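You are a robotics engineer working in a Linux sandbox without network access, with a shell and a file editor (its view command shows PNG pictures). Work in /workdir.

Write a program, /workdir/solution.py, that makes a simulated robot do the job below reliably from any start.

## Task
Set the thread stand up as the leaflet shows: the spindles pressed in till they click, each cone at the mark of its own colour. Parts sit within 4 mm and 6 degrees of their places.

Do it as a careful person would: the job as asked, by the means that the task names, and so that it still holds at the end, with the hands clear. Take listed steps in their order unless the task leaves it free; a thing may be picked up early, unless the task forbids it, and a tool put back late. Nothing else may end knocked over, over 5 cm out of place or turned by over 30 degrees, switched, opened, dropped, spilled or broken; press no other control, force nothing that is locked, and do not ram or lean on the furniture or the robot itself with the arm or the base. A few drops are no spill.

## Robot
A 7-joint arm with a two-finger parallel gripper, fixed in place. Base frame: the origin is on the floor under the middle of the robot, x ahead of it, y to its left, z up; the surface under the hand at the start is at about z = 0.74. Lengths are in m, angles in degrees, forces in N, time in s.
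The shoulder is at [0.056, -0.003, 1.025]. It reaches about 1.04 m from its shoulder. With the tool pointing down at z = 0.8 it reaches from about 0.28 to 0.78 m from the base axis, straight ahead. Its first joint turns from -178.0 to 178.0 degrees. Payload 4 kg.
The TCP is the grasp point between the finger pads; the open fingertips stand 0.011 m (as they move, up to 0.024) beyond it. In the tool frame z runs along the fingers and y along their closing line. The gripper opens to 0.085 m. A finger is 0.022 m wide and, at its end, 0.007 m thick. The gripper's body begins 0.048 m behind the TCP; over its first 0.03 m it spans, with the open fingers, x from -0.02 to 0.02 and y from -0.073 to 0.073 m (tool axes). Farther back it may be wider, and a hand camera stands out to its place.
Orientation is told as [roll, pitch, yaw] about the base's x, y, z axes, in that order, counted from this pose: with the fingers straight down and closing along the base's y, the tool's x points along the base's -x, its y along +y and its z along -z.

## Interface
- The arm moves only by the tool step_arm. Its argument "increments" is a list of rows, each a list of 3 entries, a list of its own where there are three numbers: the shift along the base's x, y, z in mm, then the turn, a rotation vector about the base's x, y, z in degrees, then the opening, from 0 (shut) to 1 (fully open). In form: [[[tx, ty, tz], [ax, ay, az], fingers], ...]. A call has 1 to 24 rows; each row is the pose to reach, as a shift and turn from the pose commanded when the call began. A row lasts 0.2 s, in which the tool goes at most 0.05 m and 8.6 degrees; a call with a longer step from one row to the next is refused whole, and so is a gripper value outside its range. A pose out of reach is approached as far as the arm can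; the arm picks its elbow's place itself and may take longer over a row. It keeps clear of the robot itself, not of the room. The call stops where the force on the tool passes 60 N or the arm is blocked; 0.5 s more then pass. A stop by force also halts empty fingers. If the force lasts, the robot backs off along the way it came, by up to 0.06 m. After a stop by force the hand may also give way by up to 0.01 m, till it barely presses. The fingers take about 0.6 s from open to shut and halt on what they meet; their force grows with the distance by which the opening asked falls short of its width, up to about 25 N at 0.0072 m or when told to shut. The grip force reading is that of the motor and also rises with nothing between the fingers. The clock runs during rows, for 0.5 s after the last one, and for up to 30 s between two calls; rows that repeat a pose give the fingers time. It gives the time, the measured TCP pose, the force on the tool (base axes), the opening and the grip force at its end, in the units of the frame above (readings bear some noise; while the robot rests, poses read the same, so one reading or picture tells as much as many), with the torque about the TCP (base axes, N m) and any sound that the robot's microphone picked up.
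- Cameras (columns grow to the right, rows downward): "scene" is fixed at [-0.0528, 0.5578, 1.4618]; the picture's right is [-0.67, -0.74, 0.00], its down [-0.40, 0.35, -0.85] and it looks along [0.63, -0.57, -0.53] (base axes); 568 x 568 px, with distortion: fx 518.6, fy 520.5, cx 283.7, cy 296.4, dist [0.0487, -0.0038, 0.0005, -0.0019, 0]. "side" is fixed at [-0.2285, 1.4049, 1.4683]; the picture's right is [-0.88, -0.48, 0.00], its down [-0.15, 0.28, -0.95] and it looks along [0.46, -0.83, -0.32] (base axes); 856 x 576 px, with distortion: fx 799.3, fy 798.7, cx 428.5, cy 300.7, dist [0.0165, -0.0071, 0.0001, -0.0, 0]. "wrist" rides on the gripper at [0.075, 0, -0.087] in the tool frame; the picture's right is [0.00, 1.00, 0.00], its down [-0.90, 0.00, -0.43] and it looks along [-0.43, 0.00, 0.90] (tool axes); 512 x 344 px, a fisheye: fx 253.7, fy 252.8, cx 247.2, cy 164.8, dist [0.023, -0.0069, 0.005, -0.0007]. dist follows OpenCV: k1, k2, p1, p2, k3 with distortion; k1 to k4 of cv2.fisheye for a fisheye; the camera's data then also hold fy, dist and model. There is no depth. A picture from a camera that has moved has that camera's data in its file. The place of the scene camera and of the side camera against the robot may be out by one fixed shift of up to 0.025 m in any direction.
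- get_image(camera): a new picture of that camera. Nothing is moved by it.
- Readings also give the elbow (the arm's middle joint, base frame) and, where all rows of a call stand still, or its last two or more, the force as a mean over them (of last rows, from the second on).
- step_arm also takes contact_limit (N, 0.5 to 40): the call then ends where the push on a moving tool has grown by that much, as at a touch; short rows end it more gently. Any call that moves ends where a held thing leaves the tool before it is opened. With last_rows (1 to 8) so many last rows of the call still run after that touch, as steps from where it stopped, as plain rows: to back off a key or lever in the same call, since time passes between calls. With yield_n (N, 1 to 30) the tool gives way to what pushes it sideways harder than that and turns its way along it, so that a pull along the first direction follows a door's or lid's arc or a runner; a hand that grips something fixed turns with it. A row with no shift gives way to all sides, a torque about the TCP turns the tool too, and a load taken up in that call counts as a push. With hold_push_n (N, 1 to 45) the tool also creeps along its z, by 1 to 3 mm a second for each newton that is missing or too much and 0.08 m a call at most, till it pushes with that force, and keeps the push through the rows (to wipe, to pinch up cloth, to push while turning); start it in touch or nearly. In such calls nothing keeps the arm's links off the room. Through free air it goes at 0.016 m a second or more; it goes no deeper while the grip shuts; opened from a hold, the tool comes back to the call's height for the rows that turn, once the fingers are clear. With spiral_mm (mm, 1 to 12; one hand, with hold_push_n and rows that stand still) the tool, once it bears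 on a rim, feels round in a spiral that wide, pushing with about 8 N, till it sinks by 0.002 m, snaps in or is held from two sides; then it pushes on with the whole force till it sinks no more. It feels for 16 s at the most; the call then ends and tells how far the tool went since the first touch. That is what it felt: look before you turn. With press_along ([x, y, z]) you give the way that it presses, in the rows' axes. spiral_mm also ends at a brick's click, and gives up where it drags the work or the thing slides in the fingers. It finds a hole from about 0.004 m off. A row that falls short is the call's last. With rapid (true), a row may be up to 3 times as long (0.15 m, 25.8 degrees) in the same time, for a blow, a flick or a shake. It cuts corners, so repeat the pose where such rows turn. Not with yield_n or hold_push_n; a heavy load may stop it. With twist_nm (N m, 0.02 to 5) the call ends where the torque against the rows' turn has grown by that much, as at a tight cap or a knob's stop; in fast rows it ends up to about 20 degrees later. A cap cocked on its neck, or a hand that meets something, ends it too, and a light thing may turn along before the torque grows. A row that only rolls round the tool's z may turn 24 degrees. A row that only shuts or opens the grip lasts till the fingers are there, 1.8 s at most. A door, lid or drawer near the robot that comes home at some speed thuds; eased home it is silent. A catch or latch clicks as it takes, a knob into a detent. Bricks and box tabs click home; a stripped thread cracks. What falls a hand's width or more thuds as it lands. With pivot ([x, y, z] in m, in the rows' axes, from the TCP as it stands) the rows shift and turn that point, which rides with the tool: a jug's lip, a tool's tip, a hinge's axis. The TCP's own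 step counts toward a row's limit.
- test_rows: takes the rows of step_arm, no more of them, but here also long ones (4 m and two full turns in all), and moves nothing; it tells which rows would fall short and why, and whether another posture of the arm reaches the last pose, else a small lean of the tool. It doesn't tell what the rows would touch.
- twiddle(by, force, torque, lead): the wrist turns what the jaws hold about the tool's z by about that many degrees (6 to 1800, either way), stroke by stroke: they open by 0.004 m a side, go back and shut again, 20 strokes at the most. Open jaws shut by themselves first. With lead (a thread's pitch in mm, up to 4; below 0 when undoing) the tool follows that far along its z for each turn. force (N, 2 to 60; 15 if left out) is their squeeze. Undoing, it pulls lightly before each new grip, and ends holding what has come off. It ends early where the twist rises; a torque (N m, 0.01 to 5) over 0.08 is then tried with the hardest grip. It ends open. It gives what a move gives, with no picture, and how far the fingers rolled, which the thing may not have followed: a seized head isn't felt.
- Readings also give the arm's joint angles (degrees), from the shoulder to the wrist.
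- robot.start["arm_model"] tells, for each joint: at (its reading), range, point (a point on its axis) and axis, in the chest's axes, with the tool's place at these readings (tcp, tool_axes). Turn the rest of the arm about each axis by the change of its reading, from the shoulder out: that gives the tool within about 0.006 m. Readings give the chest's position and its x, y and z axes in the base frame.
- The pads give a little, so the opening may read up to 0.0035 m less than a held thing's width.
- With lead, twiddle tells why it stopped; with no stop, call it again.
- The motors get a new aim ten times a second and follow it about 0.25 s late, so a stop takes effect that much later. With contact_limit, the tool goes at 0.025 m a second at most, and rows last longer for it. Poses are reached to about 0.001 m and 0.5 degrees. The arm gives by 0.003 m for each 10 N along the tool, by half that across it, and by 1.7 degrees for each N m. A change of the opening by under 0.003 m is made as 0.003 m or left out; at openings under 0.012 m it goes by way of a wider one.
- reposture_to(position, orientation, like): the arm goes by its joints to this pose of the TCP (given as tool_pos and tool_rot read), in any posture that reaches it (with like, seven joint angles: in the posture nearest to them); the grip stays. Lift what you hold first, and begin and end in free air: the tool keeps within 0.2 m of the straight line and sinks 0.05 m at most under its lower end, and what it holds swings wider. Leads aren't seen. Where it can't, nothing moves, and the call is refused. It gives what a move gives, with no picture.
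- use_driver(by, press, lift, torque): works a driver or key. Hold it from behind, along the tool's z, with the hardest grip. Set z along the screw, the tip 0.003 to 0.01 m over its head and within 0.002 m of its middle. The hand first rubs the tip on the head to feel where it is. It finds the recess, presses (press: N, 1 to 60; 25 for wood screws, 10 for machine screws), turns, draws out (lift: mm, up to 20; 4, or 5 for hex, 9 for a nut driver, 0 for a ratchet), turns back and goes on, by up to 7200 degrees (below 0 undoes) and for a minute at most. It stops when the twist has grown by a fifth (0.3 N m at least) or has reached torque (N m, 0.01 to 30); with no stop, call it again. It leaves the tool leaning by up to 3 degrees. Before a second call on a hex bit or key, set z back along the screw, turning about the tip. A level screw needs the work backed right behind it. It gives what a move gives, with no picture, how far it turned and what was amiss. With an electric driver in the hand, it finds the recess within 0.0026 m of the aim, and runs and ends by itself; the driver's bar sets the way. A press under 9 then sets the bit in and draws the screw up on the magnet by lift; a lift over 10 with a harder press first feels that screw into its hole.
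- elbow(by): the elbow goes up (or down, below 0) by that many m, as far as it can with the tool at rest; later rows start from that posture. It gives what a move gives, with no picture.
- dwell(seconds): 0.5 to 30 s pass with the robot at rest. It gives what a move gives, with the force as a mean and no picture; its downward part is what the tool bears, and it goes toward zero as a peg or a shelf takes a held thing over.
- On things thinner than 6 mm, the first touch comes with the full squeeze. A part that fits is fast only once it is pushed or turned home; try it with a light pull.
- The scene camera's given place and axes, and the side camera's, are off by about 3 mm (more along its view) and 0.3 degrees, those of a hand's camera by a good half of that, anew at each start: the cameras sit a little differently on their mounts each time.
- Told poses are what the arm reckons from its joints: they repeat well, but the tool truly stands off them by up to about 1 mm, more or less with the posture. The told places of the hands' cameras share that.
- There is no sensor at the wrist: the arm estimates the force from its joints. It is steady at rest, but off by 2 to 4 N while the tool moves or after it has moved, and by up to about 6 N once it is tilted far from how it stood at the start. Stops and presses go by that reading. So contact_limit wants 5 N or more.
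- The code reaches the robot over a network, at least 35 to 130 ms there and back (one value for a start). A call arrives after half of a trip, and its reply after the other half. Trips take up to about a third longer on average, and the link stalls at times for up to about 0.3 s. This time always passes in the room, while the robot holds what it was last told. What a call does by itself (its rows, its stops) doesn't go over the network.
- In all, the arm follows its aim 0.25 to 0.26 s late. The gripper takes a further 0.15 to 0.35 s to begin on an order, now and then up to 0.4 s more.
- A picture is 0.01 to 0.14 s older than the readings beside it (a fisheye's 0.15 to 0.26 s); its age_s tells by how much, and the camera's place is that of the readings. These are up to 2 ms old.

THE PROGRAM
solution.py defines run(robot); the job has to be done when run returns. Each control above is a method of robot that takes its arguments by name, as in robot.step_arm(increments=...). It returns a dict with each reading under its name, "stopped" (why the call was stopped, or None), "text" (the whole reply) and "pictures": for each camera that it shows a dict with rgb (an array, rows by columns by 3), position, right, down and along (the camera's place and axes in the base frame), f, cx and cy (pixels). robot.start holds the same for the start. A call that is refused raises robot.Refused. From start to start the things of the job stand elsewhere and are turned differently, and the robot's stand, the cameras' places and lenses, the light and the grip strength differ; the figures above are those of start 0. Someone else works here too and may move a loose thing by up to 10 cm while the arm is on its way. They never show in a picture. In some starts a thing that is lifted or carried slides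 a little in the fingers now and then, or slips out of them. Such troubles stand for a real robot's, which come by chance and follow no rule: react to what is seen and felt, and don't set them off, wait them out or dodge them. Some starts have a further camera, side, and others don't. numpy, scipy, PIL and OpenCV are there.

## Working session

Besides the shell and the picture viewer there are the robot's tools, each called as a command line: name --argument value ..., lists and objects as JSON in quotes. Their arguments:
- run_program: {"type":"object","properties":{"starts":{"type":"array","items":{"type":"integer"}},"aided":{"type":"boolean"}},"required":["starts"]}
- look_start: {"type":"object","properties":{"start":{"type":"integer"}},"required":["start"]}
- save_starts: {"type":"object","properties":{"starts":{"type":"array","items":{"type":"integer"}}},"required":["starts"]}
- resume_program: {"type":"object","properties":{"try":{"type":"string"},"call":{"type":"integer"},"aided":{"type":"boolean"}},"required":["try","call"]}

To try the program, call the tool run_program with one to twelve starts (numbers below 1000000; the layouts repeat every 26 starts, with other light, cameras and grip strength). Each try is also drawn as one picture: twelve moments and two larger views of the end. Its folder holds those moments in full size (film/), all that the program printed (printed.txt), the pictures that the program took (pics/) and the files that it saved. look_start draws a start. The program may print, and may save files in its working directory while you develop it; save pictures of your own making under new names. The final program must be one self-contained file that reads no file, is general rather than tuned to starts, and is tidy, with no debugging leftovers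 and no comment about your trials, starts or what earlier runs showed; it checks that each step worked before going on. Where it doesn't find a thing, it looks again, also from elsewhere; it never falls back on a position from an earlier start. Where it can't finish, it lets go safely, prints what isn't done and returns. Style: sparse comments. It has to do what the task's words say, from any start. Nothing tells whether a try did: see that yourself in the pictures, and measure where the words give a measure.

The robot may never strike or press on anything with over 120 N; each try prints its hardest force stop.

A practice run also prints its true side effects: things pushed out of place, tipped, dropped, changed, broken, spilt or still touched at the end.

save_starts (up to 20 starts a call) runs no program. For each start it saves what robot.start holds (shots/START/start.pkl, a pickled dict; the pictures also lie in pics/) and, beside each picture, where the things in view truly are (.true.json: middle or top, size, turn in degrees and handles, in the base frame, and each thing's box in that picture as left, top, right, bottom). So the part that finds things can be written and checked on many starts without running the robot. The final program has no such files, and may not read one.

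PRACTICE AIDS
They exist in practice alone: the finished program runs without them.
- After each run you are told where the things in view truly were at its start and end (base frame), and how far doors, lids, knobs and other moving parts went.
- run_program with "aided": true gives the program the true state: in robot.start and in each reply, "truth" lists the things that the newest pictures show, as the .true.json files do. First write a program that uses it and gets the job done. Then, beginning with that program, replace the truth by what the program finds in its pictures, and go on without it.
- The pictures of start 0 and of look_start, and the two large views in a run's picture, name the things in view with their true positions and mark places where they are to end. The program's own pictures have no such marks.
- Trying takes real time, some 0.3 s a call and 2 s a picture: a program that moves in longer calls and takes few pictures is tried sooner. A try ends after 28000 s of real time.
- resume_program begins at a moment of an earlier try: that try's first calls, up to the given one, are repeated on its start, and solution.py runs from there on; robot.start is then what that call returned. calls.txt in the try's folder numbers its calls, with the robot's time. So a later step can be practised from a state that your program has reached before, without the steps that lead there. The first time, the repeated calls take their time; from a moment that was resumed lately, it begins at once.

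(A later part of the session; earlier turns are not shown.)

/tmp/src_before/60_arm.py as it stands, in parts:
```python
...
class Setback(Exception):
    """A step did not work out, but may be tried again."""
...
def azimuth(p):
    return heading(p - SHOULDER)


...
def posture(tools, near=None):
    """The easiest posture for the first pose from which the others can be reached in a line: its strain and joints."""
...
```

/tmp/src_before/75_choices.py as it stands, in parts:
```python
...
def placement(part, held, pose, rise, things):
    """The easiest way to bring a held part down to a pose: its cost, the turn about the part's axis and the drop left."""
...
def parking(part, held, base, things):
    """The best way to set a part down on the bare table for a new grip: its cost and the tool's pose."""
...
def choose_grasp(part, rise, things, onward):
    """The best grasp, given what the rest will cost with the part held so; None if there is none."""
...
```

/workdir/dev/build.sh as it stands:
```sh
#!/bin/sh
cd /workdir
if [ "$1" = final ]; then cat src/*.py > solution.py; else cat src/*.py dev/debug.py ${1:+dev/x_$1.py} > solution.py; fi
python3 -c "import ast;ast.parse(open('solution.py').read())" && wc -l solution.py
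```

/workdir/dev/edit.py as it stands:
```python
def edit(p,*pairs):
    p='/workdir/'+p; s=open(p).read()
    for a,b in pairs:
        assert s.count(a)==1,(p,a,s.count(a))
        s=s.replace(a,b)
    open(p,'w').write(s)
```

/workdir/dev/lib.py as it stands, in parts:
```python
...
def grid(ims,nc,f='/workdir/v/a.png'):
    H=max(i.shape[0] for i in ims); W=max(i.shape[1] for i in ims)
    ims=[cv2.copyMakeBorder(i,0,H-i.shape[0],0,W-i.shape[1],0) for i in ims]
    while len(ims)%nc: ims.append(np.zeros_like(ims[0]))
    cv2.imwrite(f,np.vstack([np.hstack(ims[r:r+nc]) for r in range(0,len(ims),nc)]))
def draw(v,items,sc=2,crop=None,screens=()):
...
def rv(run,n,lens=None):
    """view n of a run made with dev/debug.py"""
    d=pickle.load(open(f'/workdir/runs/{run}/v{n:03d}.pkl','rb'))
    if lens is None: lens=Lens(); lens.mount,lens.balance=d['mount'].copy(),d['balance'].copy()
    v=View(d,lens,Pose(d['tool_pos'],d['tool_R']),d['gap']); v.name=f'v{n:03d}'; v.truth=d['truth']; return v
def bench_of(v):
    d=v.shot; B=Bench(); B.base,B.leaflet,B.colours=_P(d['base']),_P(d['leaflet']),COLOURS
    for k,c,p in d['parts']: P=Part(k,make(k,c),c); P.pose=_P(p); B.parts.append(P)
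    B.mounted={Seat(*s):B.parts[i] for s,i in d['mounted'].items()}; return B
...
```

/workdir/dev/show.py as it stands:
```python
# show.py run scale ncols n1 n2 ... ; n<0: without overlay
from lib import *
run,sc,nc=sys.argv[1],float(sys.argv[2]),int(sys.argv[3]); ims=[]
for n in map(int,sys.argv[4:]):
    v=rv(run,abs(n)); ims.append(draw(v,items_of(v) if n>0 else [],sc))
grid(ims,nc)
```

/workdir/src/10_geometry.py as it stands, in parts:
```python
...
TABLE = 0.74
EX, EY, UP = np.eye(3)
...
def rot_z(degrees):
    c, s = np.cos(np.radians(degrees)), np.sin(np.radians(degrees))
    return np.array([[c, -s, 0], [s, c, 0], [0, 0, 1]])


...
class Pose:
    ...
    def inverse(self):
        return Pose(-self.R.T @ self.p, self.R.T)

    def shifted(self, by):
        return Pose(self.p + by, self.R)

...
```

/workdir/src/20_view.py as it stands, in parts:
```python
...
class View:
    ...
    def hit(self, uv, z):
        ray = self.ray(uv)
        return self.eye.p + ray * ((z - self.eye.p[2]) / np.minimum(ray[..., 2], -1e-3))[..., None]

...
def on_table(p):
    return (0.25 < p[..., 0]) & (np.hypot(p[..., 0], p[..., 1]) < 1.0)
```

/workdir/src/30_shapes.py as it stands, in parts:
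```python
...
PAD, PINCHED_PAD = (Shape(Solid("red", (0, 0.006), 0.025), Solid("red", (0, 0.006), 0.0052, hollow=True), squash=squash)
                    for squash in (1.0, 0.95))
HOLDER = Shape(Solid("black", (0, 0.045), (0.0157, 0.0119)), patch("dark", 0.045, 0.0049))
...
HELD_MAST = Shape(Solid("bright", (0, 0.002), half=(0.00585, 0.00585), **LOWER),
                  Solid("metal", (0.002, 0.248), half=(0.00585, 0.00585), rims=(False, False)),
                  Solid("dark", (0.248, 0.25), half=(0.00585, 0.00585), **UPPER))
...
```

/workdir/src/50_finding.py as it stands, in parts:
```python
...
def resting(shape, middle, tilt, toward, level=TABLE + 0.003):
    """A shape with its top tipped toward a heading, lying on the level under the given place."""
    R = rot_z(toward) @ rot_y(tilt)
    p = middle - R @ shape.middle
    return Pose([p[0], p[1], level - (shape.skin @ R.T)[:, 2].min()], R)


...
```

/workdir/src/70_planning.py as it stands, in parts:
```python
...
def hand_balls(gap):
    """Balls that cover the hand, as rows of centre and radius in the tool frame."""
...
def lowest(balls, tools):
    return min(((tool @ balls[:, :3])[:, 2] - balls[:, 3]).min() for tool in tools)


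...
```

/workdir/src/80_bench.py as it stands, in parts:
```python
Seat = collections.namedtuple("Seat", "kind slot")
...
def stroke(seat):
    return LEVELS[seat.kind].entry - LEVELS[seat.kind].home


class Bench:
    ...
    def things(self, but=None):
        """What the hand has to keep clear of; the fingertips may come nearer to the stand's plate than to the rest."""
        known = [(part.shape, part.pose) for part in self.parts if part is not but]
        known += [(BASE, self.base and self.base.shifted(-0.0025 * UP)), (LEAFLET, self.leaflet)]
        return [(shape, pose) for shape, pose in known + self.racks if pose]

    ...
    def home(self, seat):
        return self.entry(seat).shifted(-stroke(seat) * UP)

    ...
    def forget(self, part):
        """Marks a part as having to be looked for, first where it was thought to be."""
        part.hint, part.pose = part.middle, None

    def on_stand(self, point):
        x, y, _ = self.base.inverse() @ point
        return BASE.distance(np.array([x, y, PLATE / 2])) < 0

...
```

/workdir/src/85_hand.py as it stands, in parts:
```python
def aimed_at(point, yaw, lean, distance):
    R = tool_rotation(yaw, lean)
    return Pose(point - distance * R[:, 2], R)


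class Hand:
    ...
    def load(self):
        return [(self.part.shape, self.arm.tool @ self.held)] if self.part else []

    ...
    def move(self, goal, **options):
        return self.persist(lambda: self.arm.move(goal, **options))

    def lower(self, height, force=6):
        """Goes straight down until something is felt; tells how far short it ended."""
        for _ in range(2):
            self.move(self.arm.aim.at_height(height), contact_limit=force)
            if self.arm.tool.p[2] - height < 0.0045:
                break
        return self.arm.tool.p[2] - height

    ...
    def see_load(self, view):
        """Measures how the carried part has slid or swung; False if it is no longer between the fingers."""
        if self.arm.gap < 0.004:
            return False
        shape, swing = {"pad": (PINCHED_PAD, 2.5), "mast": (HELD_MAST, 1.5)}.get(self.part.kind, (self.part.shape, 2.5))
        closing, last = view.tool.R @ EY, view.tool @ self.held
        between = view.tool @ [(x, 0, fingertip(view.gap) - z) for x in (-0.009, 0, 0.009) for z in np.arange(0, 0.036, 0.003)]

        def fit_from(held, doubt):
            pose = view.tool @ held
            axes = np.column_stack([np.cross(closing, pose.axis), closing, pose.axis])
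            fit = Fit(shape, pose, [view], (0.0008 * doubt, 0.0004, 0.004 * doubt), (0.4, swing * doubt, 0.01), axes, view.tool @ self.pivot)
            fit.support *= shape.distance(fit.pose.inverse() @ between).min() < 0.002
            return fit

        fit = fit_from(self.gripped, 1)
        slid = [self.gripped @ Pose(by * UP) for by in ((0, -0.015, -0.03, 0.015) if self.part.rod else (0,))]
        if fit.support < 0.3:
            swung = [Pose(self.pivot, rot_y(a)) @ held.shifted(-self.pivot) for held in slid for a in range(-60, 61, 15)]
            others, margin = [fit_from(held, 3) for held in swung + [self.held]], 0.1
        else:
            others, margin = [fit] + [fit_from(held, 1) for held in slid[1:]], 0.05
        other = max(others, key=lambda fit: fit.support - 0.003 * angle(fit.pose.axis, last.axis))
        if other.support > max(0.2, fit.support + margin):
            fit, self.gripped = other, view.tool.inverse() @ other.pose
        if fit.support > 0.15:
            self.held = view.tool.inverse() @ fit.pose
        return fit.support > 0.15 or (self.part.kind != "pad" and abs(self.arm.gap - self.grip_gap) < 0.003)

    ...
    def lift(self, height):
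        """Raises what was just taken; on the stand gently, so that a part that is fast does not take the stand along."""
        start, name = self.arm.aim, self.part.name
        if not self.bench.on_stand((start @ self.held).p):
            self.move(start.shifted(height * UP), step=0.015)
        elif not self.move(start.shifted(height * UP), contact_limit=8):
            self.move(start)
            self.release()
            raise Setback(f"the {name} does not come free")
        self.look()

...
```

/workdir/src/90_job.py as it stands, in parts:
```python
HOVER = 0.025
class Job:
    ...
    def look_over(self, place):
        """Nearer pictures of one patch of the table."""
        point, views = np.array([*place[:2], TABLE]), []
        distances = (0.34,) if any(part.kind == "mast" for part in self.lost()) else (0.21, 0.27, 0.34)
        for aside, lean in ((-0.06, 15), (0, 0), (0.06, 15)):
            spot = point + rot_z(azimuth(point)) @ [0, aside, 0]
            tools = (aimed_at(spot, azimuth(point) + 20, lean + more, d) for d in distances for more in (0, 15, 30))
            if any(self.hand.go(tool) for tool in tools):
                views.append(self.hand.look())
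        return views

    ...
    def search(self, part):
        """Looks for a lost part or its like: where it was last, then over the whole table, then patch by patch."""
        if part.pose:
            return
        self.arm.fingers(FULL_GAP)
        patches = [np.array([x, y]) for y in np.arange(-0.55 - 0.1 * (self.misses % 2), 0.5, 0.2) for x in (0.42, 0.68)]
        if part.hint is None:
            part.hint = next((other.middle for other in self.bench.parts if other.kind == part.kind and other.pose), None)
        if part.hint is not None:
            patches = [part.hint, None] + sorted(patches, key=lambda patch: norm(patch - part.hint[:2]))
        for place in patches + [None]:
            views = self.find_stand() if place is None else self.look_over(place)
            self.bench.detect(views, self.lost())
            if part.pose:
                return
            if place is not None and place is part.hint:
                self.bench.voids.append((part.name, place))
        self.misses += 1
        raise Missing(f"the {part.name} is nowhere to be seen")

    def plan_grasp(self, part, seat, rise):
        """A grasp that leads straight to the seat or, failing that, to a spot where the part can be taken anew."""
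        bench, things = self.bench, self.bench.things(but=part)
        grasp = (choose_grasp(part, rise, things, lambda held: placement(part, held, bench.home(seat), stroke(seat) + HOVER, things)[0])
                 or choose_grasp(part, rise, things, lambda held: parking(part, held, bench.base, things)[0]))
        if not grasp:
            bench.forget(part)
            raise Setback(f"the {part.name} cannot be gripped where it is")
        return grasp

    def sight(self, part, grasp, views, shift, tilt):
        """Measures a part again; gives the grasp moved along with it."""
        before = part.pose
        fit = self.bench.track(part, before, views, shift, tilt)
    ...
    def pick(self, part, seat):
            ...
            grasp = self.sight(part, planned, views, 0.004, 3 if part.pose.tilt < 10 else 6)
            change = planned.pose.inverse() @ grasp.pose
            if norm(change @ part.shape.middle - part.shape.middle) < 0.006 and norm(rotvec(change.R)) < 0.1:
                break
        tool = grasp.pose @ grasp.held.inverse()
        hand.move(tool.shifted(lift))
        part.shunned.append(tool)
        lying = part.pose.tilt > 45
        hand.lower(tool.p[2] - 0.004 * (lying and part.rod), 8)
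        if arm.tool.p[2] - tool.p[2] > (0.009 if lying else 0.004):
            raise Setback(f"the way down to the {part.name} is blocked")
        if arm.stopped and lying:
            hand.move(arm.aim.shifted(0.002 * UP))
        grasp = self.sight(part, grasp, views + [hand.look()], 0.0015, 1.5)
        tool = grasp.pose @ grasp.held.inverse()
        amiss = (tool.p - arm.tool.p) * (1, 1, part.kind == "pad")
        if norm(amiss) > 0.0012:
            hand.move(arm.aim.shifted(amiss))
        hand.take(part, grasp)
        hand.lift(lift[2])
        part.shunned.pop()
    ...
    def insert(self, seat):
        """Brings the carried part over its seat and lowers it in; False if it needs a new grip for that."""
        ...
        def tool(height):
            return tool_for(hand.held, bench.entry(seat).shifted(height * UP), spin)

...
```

```bash
cd /workdir && python3 - <<'E'
import sys; sys.path.insert(0,'dev')
from edit import edit
edit('src/85_hand.py',
('''        shape, swing = {"pad": (PINCHED_PAD, 2.5), "mast": (HELD_MAST, 1.5)}.get(self.part.kind, (self.part.shape, 2.5))
''','''        shape = {"pad": PINCHED_PAD, "mast": HELD_MAST}.get(self.part.kind, self.part.shape)
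'''),
('def fit_from(held, doubt):','def fit_from(held, doubt, swing):'),
('(0.4, swing * doubt, 0.01)','(0.4, swing, 0.01)'),
('fit = fit_from(self.gripped, 1)','fit = fit_from(self.gripped, 1, 0.5 if shape is HELD_MAST else 2.5)'),
('[fit_from(held, 3) for held in swung + [self.held]], 0.1','[fit_from(held, 3, 7) for held in swung + [self.held]], 0.1'),
('[fit] + [fit_from(held, 1) for held in slid[1:]], 0.05','[fit] + [fit_from(held, 1, 2) for held in slid], 0.045'))
E
sed -n 56,150p runs/016_start19/log.txt | cut -c1-190 | grep -v "pic v"
```

```text
  track spindle proof 0.30 by 0.27,0.38 len 164,197 at 503.3,-424.1,791.7 tilt 0.3 ERR 1.3,-0.1,-1.3 truetilt 0 
      #38 t111 step 502.4,-423.6,878.5 r -0,-15,-20 F 0,-0,0 gap 29.9    
      #39 t114 step 502.3,-423.6,826.5 r -0,-15,-20 F -0,0,1 gap 29.9 {'contact_limit': 8}   
  track spindle proof 0.33 by 0.27,0.35,0.34 len 165,198,292 at 502.7,-423.6,793.0 tilt 0.4 ERR 0.7,0.4,-0.0 truetilt 0 
      #41 t116 step 502.4,-423.7,826.4 r -0,-15,-20 F -0,0,1 gap 8.8    
      #42 t117 step 502.5,-423.9,878.5 r -0,-15,-20 F -1,-0,-1 gap 8.8    
  load True sup 0.24 foot moved 1.7,0.9,-1.4 at 502.0,-423.2,845.9 tilt 1.1 ERR 0.0,0.8,0.9 truetilt 0 foot 501.2,-422.7,799.0
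      #44 t120 repo 614.1,-127.6,867.9 r -0,-16,12 F -1,1,-0 gap 8.8    dq 2
!! TEST DROP spindle 614.1,-127.6,867.9
      #45 t121 step 614.4,-127.2,866.9 r -0,-16,12 F -1,1,-0 gap 21.6    
      #46 t122 step 614.4,-127.3,866.9 r -0,-16,12 F -1,1,-0 gap 8.8    
  load True sup 0.28 foot moved 0.0,0.0,0.0 at 617.1,-126.4,801.0 tilt 2.3 ERR 1.1,0.6,-6.0 truetilt 0 foot 619.0,-126.0,754.0
      #48 t124 step 614.9,-50.0,866.5 r -1,-16,20 F 0,-2,4 gap 9.2    
  load True sup 0.47 foot moved -1.8,-3.5,0.7 at 619.7,-50.7,800.4 tilt 4.1 ERR 4.7,2.3,-6.6 truetilt 5 foot 623.0,-51.0,753.5
  base True 614.3,-149.2,739.4 0.01 sup 0.77 len 1080
      #50 t125 step 613.7,-48.5,875.9 r 2,-13,20 F -1,-0,1 gap 8.8    
  load True sup 0.52 foot moved -0.1,-2.7,-0.2 at 612.3,-48.1,810.2 tilt 1.3 ERR 3.3,1.9,-5.8 truetilt 8 foot 611.2,-47.9,763.2
  base True 614.5,-149.3,739.3 0.00 sup 0.75 len 1068,1031
      #52 t126 step 614.1,-49.8,877.3 r 1,-14,20 F -1,0,0 gap 8.8    
 sink from entry 614.5,-49.3,759.3
      #53 t128 step 614.6,-49.7,866.3 r 1,-14,20 F -1,0,1 gap 8.8 {'contact_limit': 6}  stopped in row 2: the force on the tool changed by as much as was aske 
      #54 t129 step 615.6,-49.5,865.9 r 1,-14,20 F -2,0,0 gap 8.8 {'contact_limit': 6}  stopped in row 2: the force on the tool changed by as much as was aske 
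      #55 t146 step 618.5,-47.2,863.7 r 1,-14,21 F 0,2,9 gap 8.8 {'hold_push_n': 10, 'spiral_mm': 4, 'press_along': [0, 0, -1]} {'the tool went since the first touch': [0.0019, 0.0022, -0.00
      #56 t147 step 620.4,-46.9,863.5 r 1,-14,21 F -1,1,-0 gap 8.8 {'contact_limit': 6}  stopped in row 2: the force on the tool changed by as much as was aske 
      #57 t148 step 620.8,-46.9,863.0 r 1,-14,21 F -0,1,0 gap 8.8 {'contact_limit': 6}  stopped in row 2: the force on the tool changed by as much as was aske 
      #58 t150 step 623.9,-46.3,861.8 r 1,-15,21 F -0,1,10 gap 8.8 {'contact_limit': 20}   
 sink True short 3.7
      #59 t151 step 623.8,-46.3,861.7 r 1,-15,21 F -1,0,1 gap 29.6    
      #60 t153 step 621.7,-47.0,904.9 r 1,-15,21 F -0,-1,0 gap 29.6    
      #62 t154 step 606.8,-9.6,930.5 r 1,-15,21 F -1,1,0 gap 29.6    
  base True 614.9,-148.8,739.4 0.02 sup 0.72 len 1000,888
  track spindle proof 0.14 by 0.25,0.10 len 148,129 at 615.2,-48.7,792.5 tilt 0.1 ERR -35.8,-14.7,28.5 truetilt 90 LOST
  track spindle proof 0.15 by 0.31,0.10 len 160,137 at 635.5,-41.3,791.7 tilt 0.2 ERR -15.5,-7.3,27.7 truetilt 90 LOST
      #65 t155 step 591.9,28.4,956.0 r 1,-15,21 F -1,-0,-0 gap 29.6    
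  base True 614.7,-149.0,739.4 0.01 sup 0.74 len 886,794
  track spindle proof 0.06 by 0.10,0.05 len 130,122 at 614.9,-48.6,793.2 tilt 0.4 ERR -36.1,-14.6,29.2 truetilt 90 LOST
  track spindle proof 0.12 by 0.32,0.05 len 149,127 at 629.6,-38.9,793.0 tilt 8.8 ERR -21.4,-4.9,29.0 truetilt 90 LOST
!! SETBACK the spindle at the teal mark does not sit right call 66
      #67 t157 step 592.7,27.8,996.7 r 1,-15,21 F -0,2,0 gap 29.6    
== search spindle call 67
      #68 t159 step 592.8,27.8,996.4 r 1,-15,21 F -0,2,1 gap 85.2    
      #69 t160 repo 567.6,-120.4,942.6 r 0,-15,15 F 0,1,1 gap 85.2    dq 2
      #71 t162 repo 625.1,-45.5,949.3 r -0,-0,15 F -2,0,0 gap 85.2    dq 3
      #73 t165 repo 577.6,-0.2,943.3 r -0,-15,15 F -1,1,-0 gap 85.2    dq 0
  detect spindle at 650.6,-33.5,763.7 tilt 90.0 head 19 ERR -0.4,0.5,-0.3 truetilt 90
== mount spindle ('spindle', 0) try 2 t 164.8 call 74
      #75 t177 step 577.7,-0.4,943.0 r 0,-15,15 F -1,1,-0 gap 30.4    
 plan spindle lean 75 h 0.068 at 650.6,-33.5,763.7 tilt 90.0 head 19 ERR -0.4,0.5,-0.3 truetilt 90
      #76 t186 repo 663.4,13.4,861.2 r 0,15,19 F -0,-0,1 gap 30.4    dq 1
      #78 t187 step 675.7,-25.1,836.1 r 0,15,19 F -0,-0,1 gap 30.4    
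  track spindle proof 0.57 by 0.67,0.55 len 210,276 at 650.3,-33.5,763.0 tilt 91.3 head 19 ERR -0.7,0.5,-1.0 truetilt 90 
      #80 t188 step 675.9,-24.7,835.0 r 0,16,19 F -1,-1,1 gap 30.4    
      #81 t192 step 676.4,-24.4,785.6 r 0,16,19 F -1,0,2 gap 30.4 {'contact_limit': 8}  stopped in row 3: the force on the tool changed by as much as was aske 
      #82 t193 step 676.4,-24.7,785.6 r 0,16,19 F -4,-0,8 gap 30.4 {'contact_limit': 8}   
  track spindle proof 0.48 by 0.67,0.54,0.20 len 210,275,370 at 650.4,-33.4,763.1 tilt 91.5 head 19 ERR -0.6,0.6,-0.9 truetilt 90 
      #84 t194 step 678.7,-24.1,786.0 r -0,16,19 F 3,1,36 gap 8.8    
      #85 t197 step 676.5,-24.4,831.0 r 0,16,19 F -0,-0,0 gap 8.8 {'contact_limit': 8}   
      #86 t198 step 678.9,-24.0,786.1 r 0,16,19 F -1,-0,1 gap 8.8    
      #87 t200 step 678.7,-24.2,785.7 r 0,16,19 F -1,-0,1 gap 29.6    
      #88 t201 step 678.6,-24.5,836.4 r 0,16,19 F -0,0,1 gap 29.6    
!! SETBACK the spindle does not come free call 88
      #89 t203 step 679.1,-24.3,875.7 r 0,16,19 F -1,0,1 gap 29.6    
== mount spindle ('spindle', 0) try 3 t 202.6 call 89
      #90 t204 step 679.1,-24.2,875.6 r 0,16,19 F -1,0,1 gap 29.6    
 plan spindle lean 95 h 0.068 at 650.7,-33.9,762.9 tilt 90.7 head 19 ERR -0.3,0.1,-1.1 truetilt 90
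      #91 t211 repo 655.6,10.1,859.0 r 0,-4,19 F -1,-0,1 gap 29.6    dq 1
      #93 t212 step 669.0,-27.8,833.6 r 0,-4,19 F -0,-1,1 gap 29.6    
  track spindle proof 0.36 by 0.29,0.54 len 262,299 at 652.2,-33.5,764.0 tilt 89.8 head 19 ERR 0.2,-0.5,-0.0 truetilt 90 
      #95 t213 step 670.4,-27.7,835.2 r 0,-5,19 F -0,-1,1 gap 29.6    
      #96 t216 step 670.6,-27.5,784.2 r 0,-5,19 F -4,-1,6 gap 29.6 {'contact_limit': 8}   
  track spindle proof 0.40 by 0.27,0.51,0.39 len 263,299,386 at 652.1,-33.2,764.4 tilt 89.9 head 19 ERR 0.1,-0.2,0.4 truetilt 90 
      #98 t218 step 672.0,-27.4,785.2 r 0,-5,19 F -1,0,4 gap 8.8    
      #99 t220 step 670.4,-27.0,831.1 r 0,-5,19 F -0,1,-0 gap 8.8 {'contact_limit': 8}   
  load True sup 0.38 foot moved -1.0,0.2,-0.3 at 651.5,-33.1,810.7 tilt 89.8 head 19 ERR 0.5,0.9,-0.3 truetilt 90 foot 607.0,-48.2,810.5
== park call 100
      #101 t223 repo 583.8,-92.5,816.7 r 0,-4,45 F -1,0,-0 gap 8.8    dq 1
```

```bash
cd /workdir && cat > dev/t53.py <<'E'
exec(open('/workdir/dev/lib.py').read())
v=rv('016_start19',110); B=bench_of(v)
p=[p for p in B.parts if p.kind=='holder' and not p.pose][0]; seat=Seat('holder',2)
for xy in ((0.225,-0.151),(0.25,0),(0.18,-0.3),(0.3,0.0)):
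  s=''
  for a in (0,54,90,144,180,234,270):
    p.pose=resting(HOLDER,np.array([*xy,0]),95,a,TABLE); th=B.things(but=p); t0=time.time()
    g=choose_grasp(p,0,th,lambda held: placement(p,held,B.home(seat),stroke(seat)+HOVER,th)[0]); tag=''
    if not g: g=choose_grasp(p,0,th,lambda held: parking(p,held,B.base,th)[0]); tag='P'
    s+=f' {a}:{g.lean if g else "X"}{tag}'
  print(xy,s,flush=True)
ims=[]
for n in range(1,262):
    d=pickle.load(open(f'/workdir/runs/016_start19/v{n:03d}.pkl','rb'))
    if any(t['name']=='cone holder' and t['centre'][0]<0.3 for t in d['truth']): print(n,end=' '); ims.append(n)
grid([draw(rv('016_start19',n),[],1) for n in ims[:6]],3)
E
timeout 500 python3 dev/t53.py
```

```text
(0.225, -0.151)  0:55 54:55 90:110P 144:110P 180:110P 234:55 270:55
(0.25, 0)  0:55 54:55 90:55 144:115P 180:115P 234:95P 270:55
(0.18, -0.3)  0:55 54:55 90:90P 144:-65 180:55 234:55 270:55
(0.3, 0.0)  0:55 54:55 90:55 144:105P 180:105P 234:55 270:55
101 102 103 104 105 106 107 108 109 110 111 112 113 114 115 116 117 118 119 120 121 122 123 124 125 126 127 128 129 130 131 132 133 134 135 136 137 138 139 140 141 142 143 144 145 146 147 148 149 150 151 152 153 154 155 156 157 158 159 160 161 162 163 164 165 166 167 168 169 170 171 172 173 174 175 176 177 178 179 180 181 182 183 184 185 186 187 188 189 190 191 192 193 194 195 196 197 198 199 200 201 202 203 204 205 206 207 208 209 210 211 212 213 214 215 216 217 218 219 220 221 222 223 224 225 226 227 228 229 230 231 232 233 234 235 236 237 238 239 240 241 242 243 244 245 246 247 248 249 250 251 252 253 254 255 256 257 258 259 260 261 
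```

```bash
cd /workdir/dev && python3 show.py 016_start19 0.9 3 -104 -105 -106 -107 -108 -109 && python3 -c "
import cv2
a=cv2.imread('/workdir/v/a.png'); b=cv2.imread('/workdir/start0/pics/000_side.png'); b=cv2.resize(b,None,fx=0.8,fy=0.8); import numpy as np
b=cv2.copyMakeBorder(b,0,0,0,a.shape[1]-b.shape[1],0); cv2.imwrite('/workdir/v/a.png',np.vstack([a,b]))" && echo ok
```

```text
ok
```

View /workdir/v/a.png

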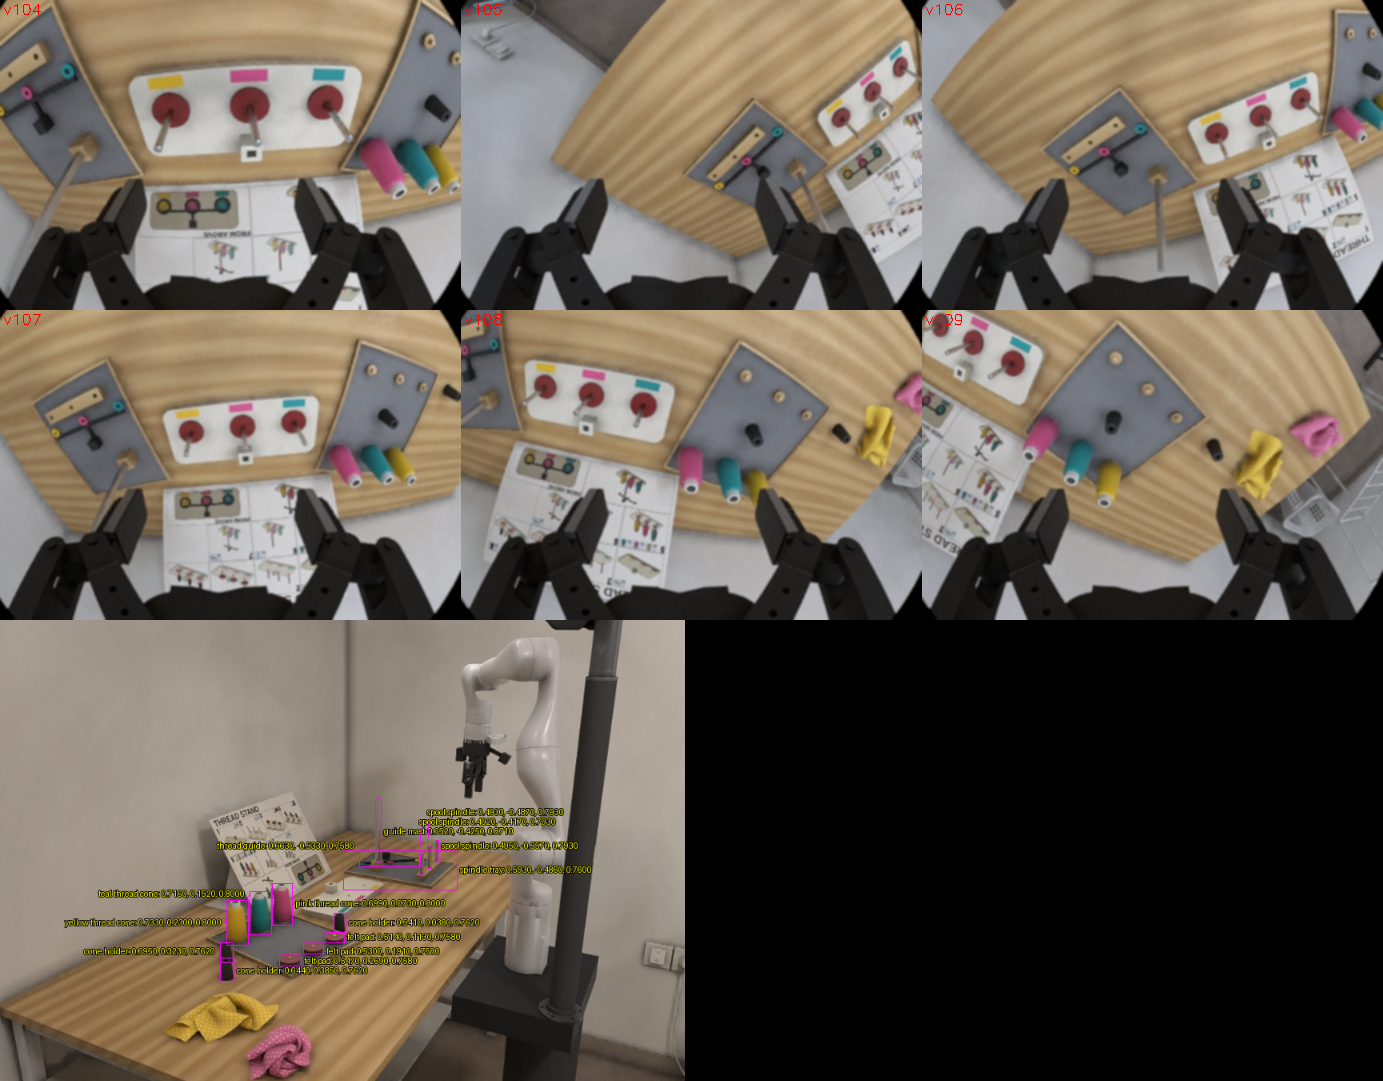

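```bash
cd /workdir && python3 - <<'E'
import sys; sys.path.insert(0,'dev')
from edit import edit
edit('src/20_view.py',('(0.25 < p[..., 0])','(0.18 < p[..., 0])'))
edit('src/85_hand.py',
('''        start, name = self.arm.aim, self.part.name
        if not self.bench.on_stand((start @ self.held).p):
            self.move(start.shifted(height * UP), step=0.015)
        elif not self.move(start.shifted(height * UP), contact_limit=8):
''','''        start, name = self.arm.aim, self.part.name
        gently = dict(contact_limit=8) if self.bench.on_stand((start @ self.held).p) else {}
        if not self.move(start.shifted(height * UP), step=0.015, **gently) and self.arm.stopped:
'''))
edit('src/90_job.py',
('''        hand.lower(tool.p[2] - 0.004 * (lying and part.rod), 8)
        if arm.tool.p[2] - tool.p[2] > (0.009 if lying else 0.004):
            raise Setback(f"the way down to the {part.name} is blocked")
        if arm.stopped and lying:
''','''        short = hand.lower(tool.p[2] - 0.004 * (lying and part.rod), 8)
        if arm.tool.p[2] - tool.p[2] > (0.009 if lying else 0.004):
            raise Setback(f"the way down to the {part.name} is blocked")
        if lying and (arm.stopped or short > 0.002):
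'''),
('''        bench, things = self.bench, self.bench.things(but=part)
        grasp = (choose_grasp(part, rise, things, lambda held: placement(part, held, bench.home(seat), stroke(seat) + HOVER, things)[0])
                 or choose_grasp(part, rise, things, lambda held: parking(part, held, bench.base, things)[0]))
        if not grasp:
            bench.forget(part)
            raise Setback(f"the {part.name} cannot be gripped where it is")
        return grasp
''','''        bench, things = self.bench, self.bench.things(but=part)
        sequels = (lambda held: placement(part, held, bench.home(seat), stroke(seat) + HOVER, things)[0],
                   lambda held: parking(part, held, bench.base, things)[0])
        # the racks are known only roughly, so at need the hand feels its way down beside them
        for obstacles, onward in itertools.product((things, [thing for thing in things if thing not in bench.racks]), sequels):
            grasp = choose_grasp(part, rise, obstacles, onward)
            if grasp:
                return grasp
        bench.forget(part)
        raise Setback(f"the {part.name} cannot be gripped where it is")
'''),
('for x in (0.42, 0.68)]','for x in (0.28, 0.46, 0.68)]'),
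('for more in (0, 15, 30))','for more in (0, 15, 30, -15, -30))'))
E
cat > dev/t54.py <<'E'
exec(open('/workdir/dev/lib.py').read())
v=rv('016_start19',110)
for y in (-0.55,-0.35,-0.15,0.05,0.25):
    point=np.array([0.28,y,TABLE]); s=f'{y}'
    for aside, lean in ((-0.06, 15), (0, 0), (0.06, 15)):
        spot = point + rot_z(azimuth(point)) @ [0, aside, 0]
        for d,more in itertools.product((0.21,0.27,0.34),(0,15,30,-15,-30)):
            t=aimed_at(spot, azimuth(point) + 20, lean + more, d)
            if posture([t])[1] is not None: break
        else: s+=' none'; continue
        eye=t@v.tool.inverse()@v.eye; w=copy.copy(v); w.eye=eye
        s+=f' | d{d} l{lean+more} near {w.hit(np.array([256,2.]),TABLE)[:2]} minr {lowest(hand_balls(0.085),[t]):.2f}'
    print(s)
v=rv('016_start21',186); B=bench_of(v); print([p.pose and p.pose.p for p in B.parts if p.kind=='guide'])
E
python3 dev/t54.py; sed -n 871,884p runs/016_start21/log.txt | cut -c1-100
```

```text
-0.55 | d0.21 l15 near [ 0.14 -0.47] minr 0.93 | d0.21 l0 near [ 0.2  -0.44] minr 0.94 | d0.21 l15 near [ 0.26 -0.42] minr 0.93
-0.35 | d0.21 l15 near [ 0.13 -0.29] minr 0.93 | d0.21 l0 near [ 0.18 -0.26] minr 0.94 | d0.21 l15 near [ 0.23 -0.23] minr 0.93
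-0.15 | d0.21 l0 near [ 0.12 -0.16] minr 0.94 | d0.21 l0 near [ 0.15 -0.11] minr 0.94 | d0.21 l0 near [ 0.19 -0.06] minr 0.94
0.05 | d0.21 l0 near [ 0.18 -0.07] minr 0.94 | d0.21 l0 near [ 0.16 -0.01] minr 0.94 | d0.21 l0 near [0.15 0.05] minr 0.94
0.25 | d0.21 l15 near [0.27 0.09] minr 0.93 | d0.21 l0 near [0.22 0.13] minr 0.94 | d0.21 l15 near [0.18 0.17] minr 0.93
[None]
== search guide call 589
      #590 t912 step 500.8,-349.9,868.7 r 0,-16,13 F -2,0,-2 gap 85.1    
      #591 t915 repo 415.6,-379.8,943.0 r 0,-15,-18 F -2,-0,-0 gap 85.1    dq 1
    pic v183 #592
      #593 t917 repo 504.8,-349.5,949.6 r 0,0,-18 F -2,-0,0 gap 85.1    dq 3
    pic v184 #594
      #595 t920 repo 490.3,-285.5,943.3 r 0,-15,-18 F -1,-1,-1 gap 85.1    dq 1
    pic v185 #596
  detect guide at 486.7,-353.9,764.0 tilt 2.1 yaw 14.3 ERR -1.3,-1.9,1.0 truetilt 3 trueyaw 14.0
== mount guide ('guide', None) try 2 t 919.6 call 596
      #597 t925 step 490.3,-285.7,943.1 r 0,-15,-18 F -1,-1,-1 gap 44.4    
!! SETBACK the guide cannot be gripped where it is call 597
      #598 t926 step 489.8,-285.2,983.6 r 0,-15,-18 F -2,-0,-4 gap 44.4    
== search guide call 598
```

```bash
cd /workdir && python3 - <<'E'
import sys; sys.path.insert(0,'dev')
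from edit import edit
edit('src/90_job.py',('for x in (0.28, 0.46, 0.68)]','for x in (0.3, 0.48, 0.68)]'),('for more in (0, 15, 30, -15, -30))','for more in (0, 15, 30, -15))'))
E
dev/build.sh
```

```text
1800 solution.py
```

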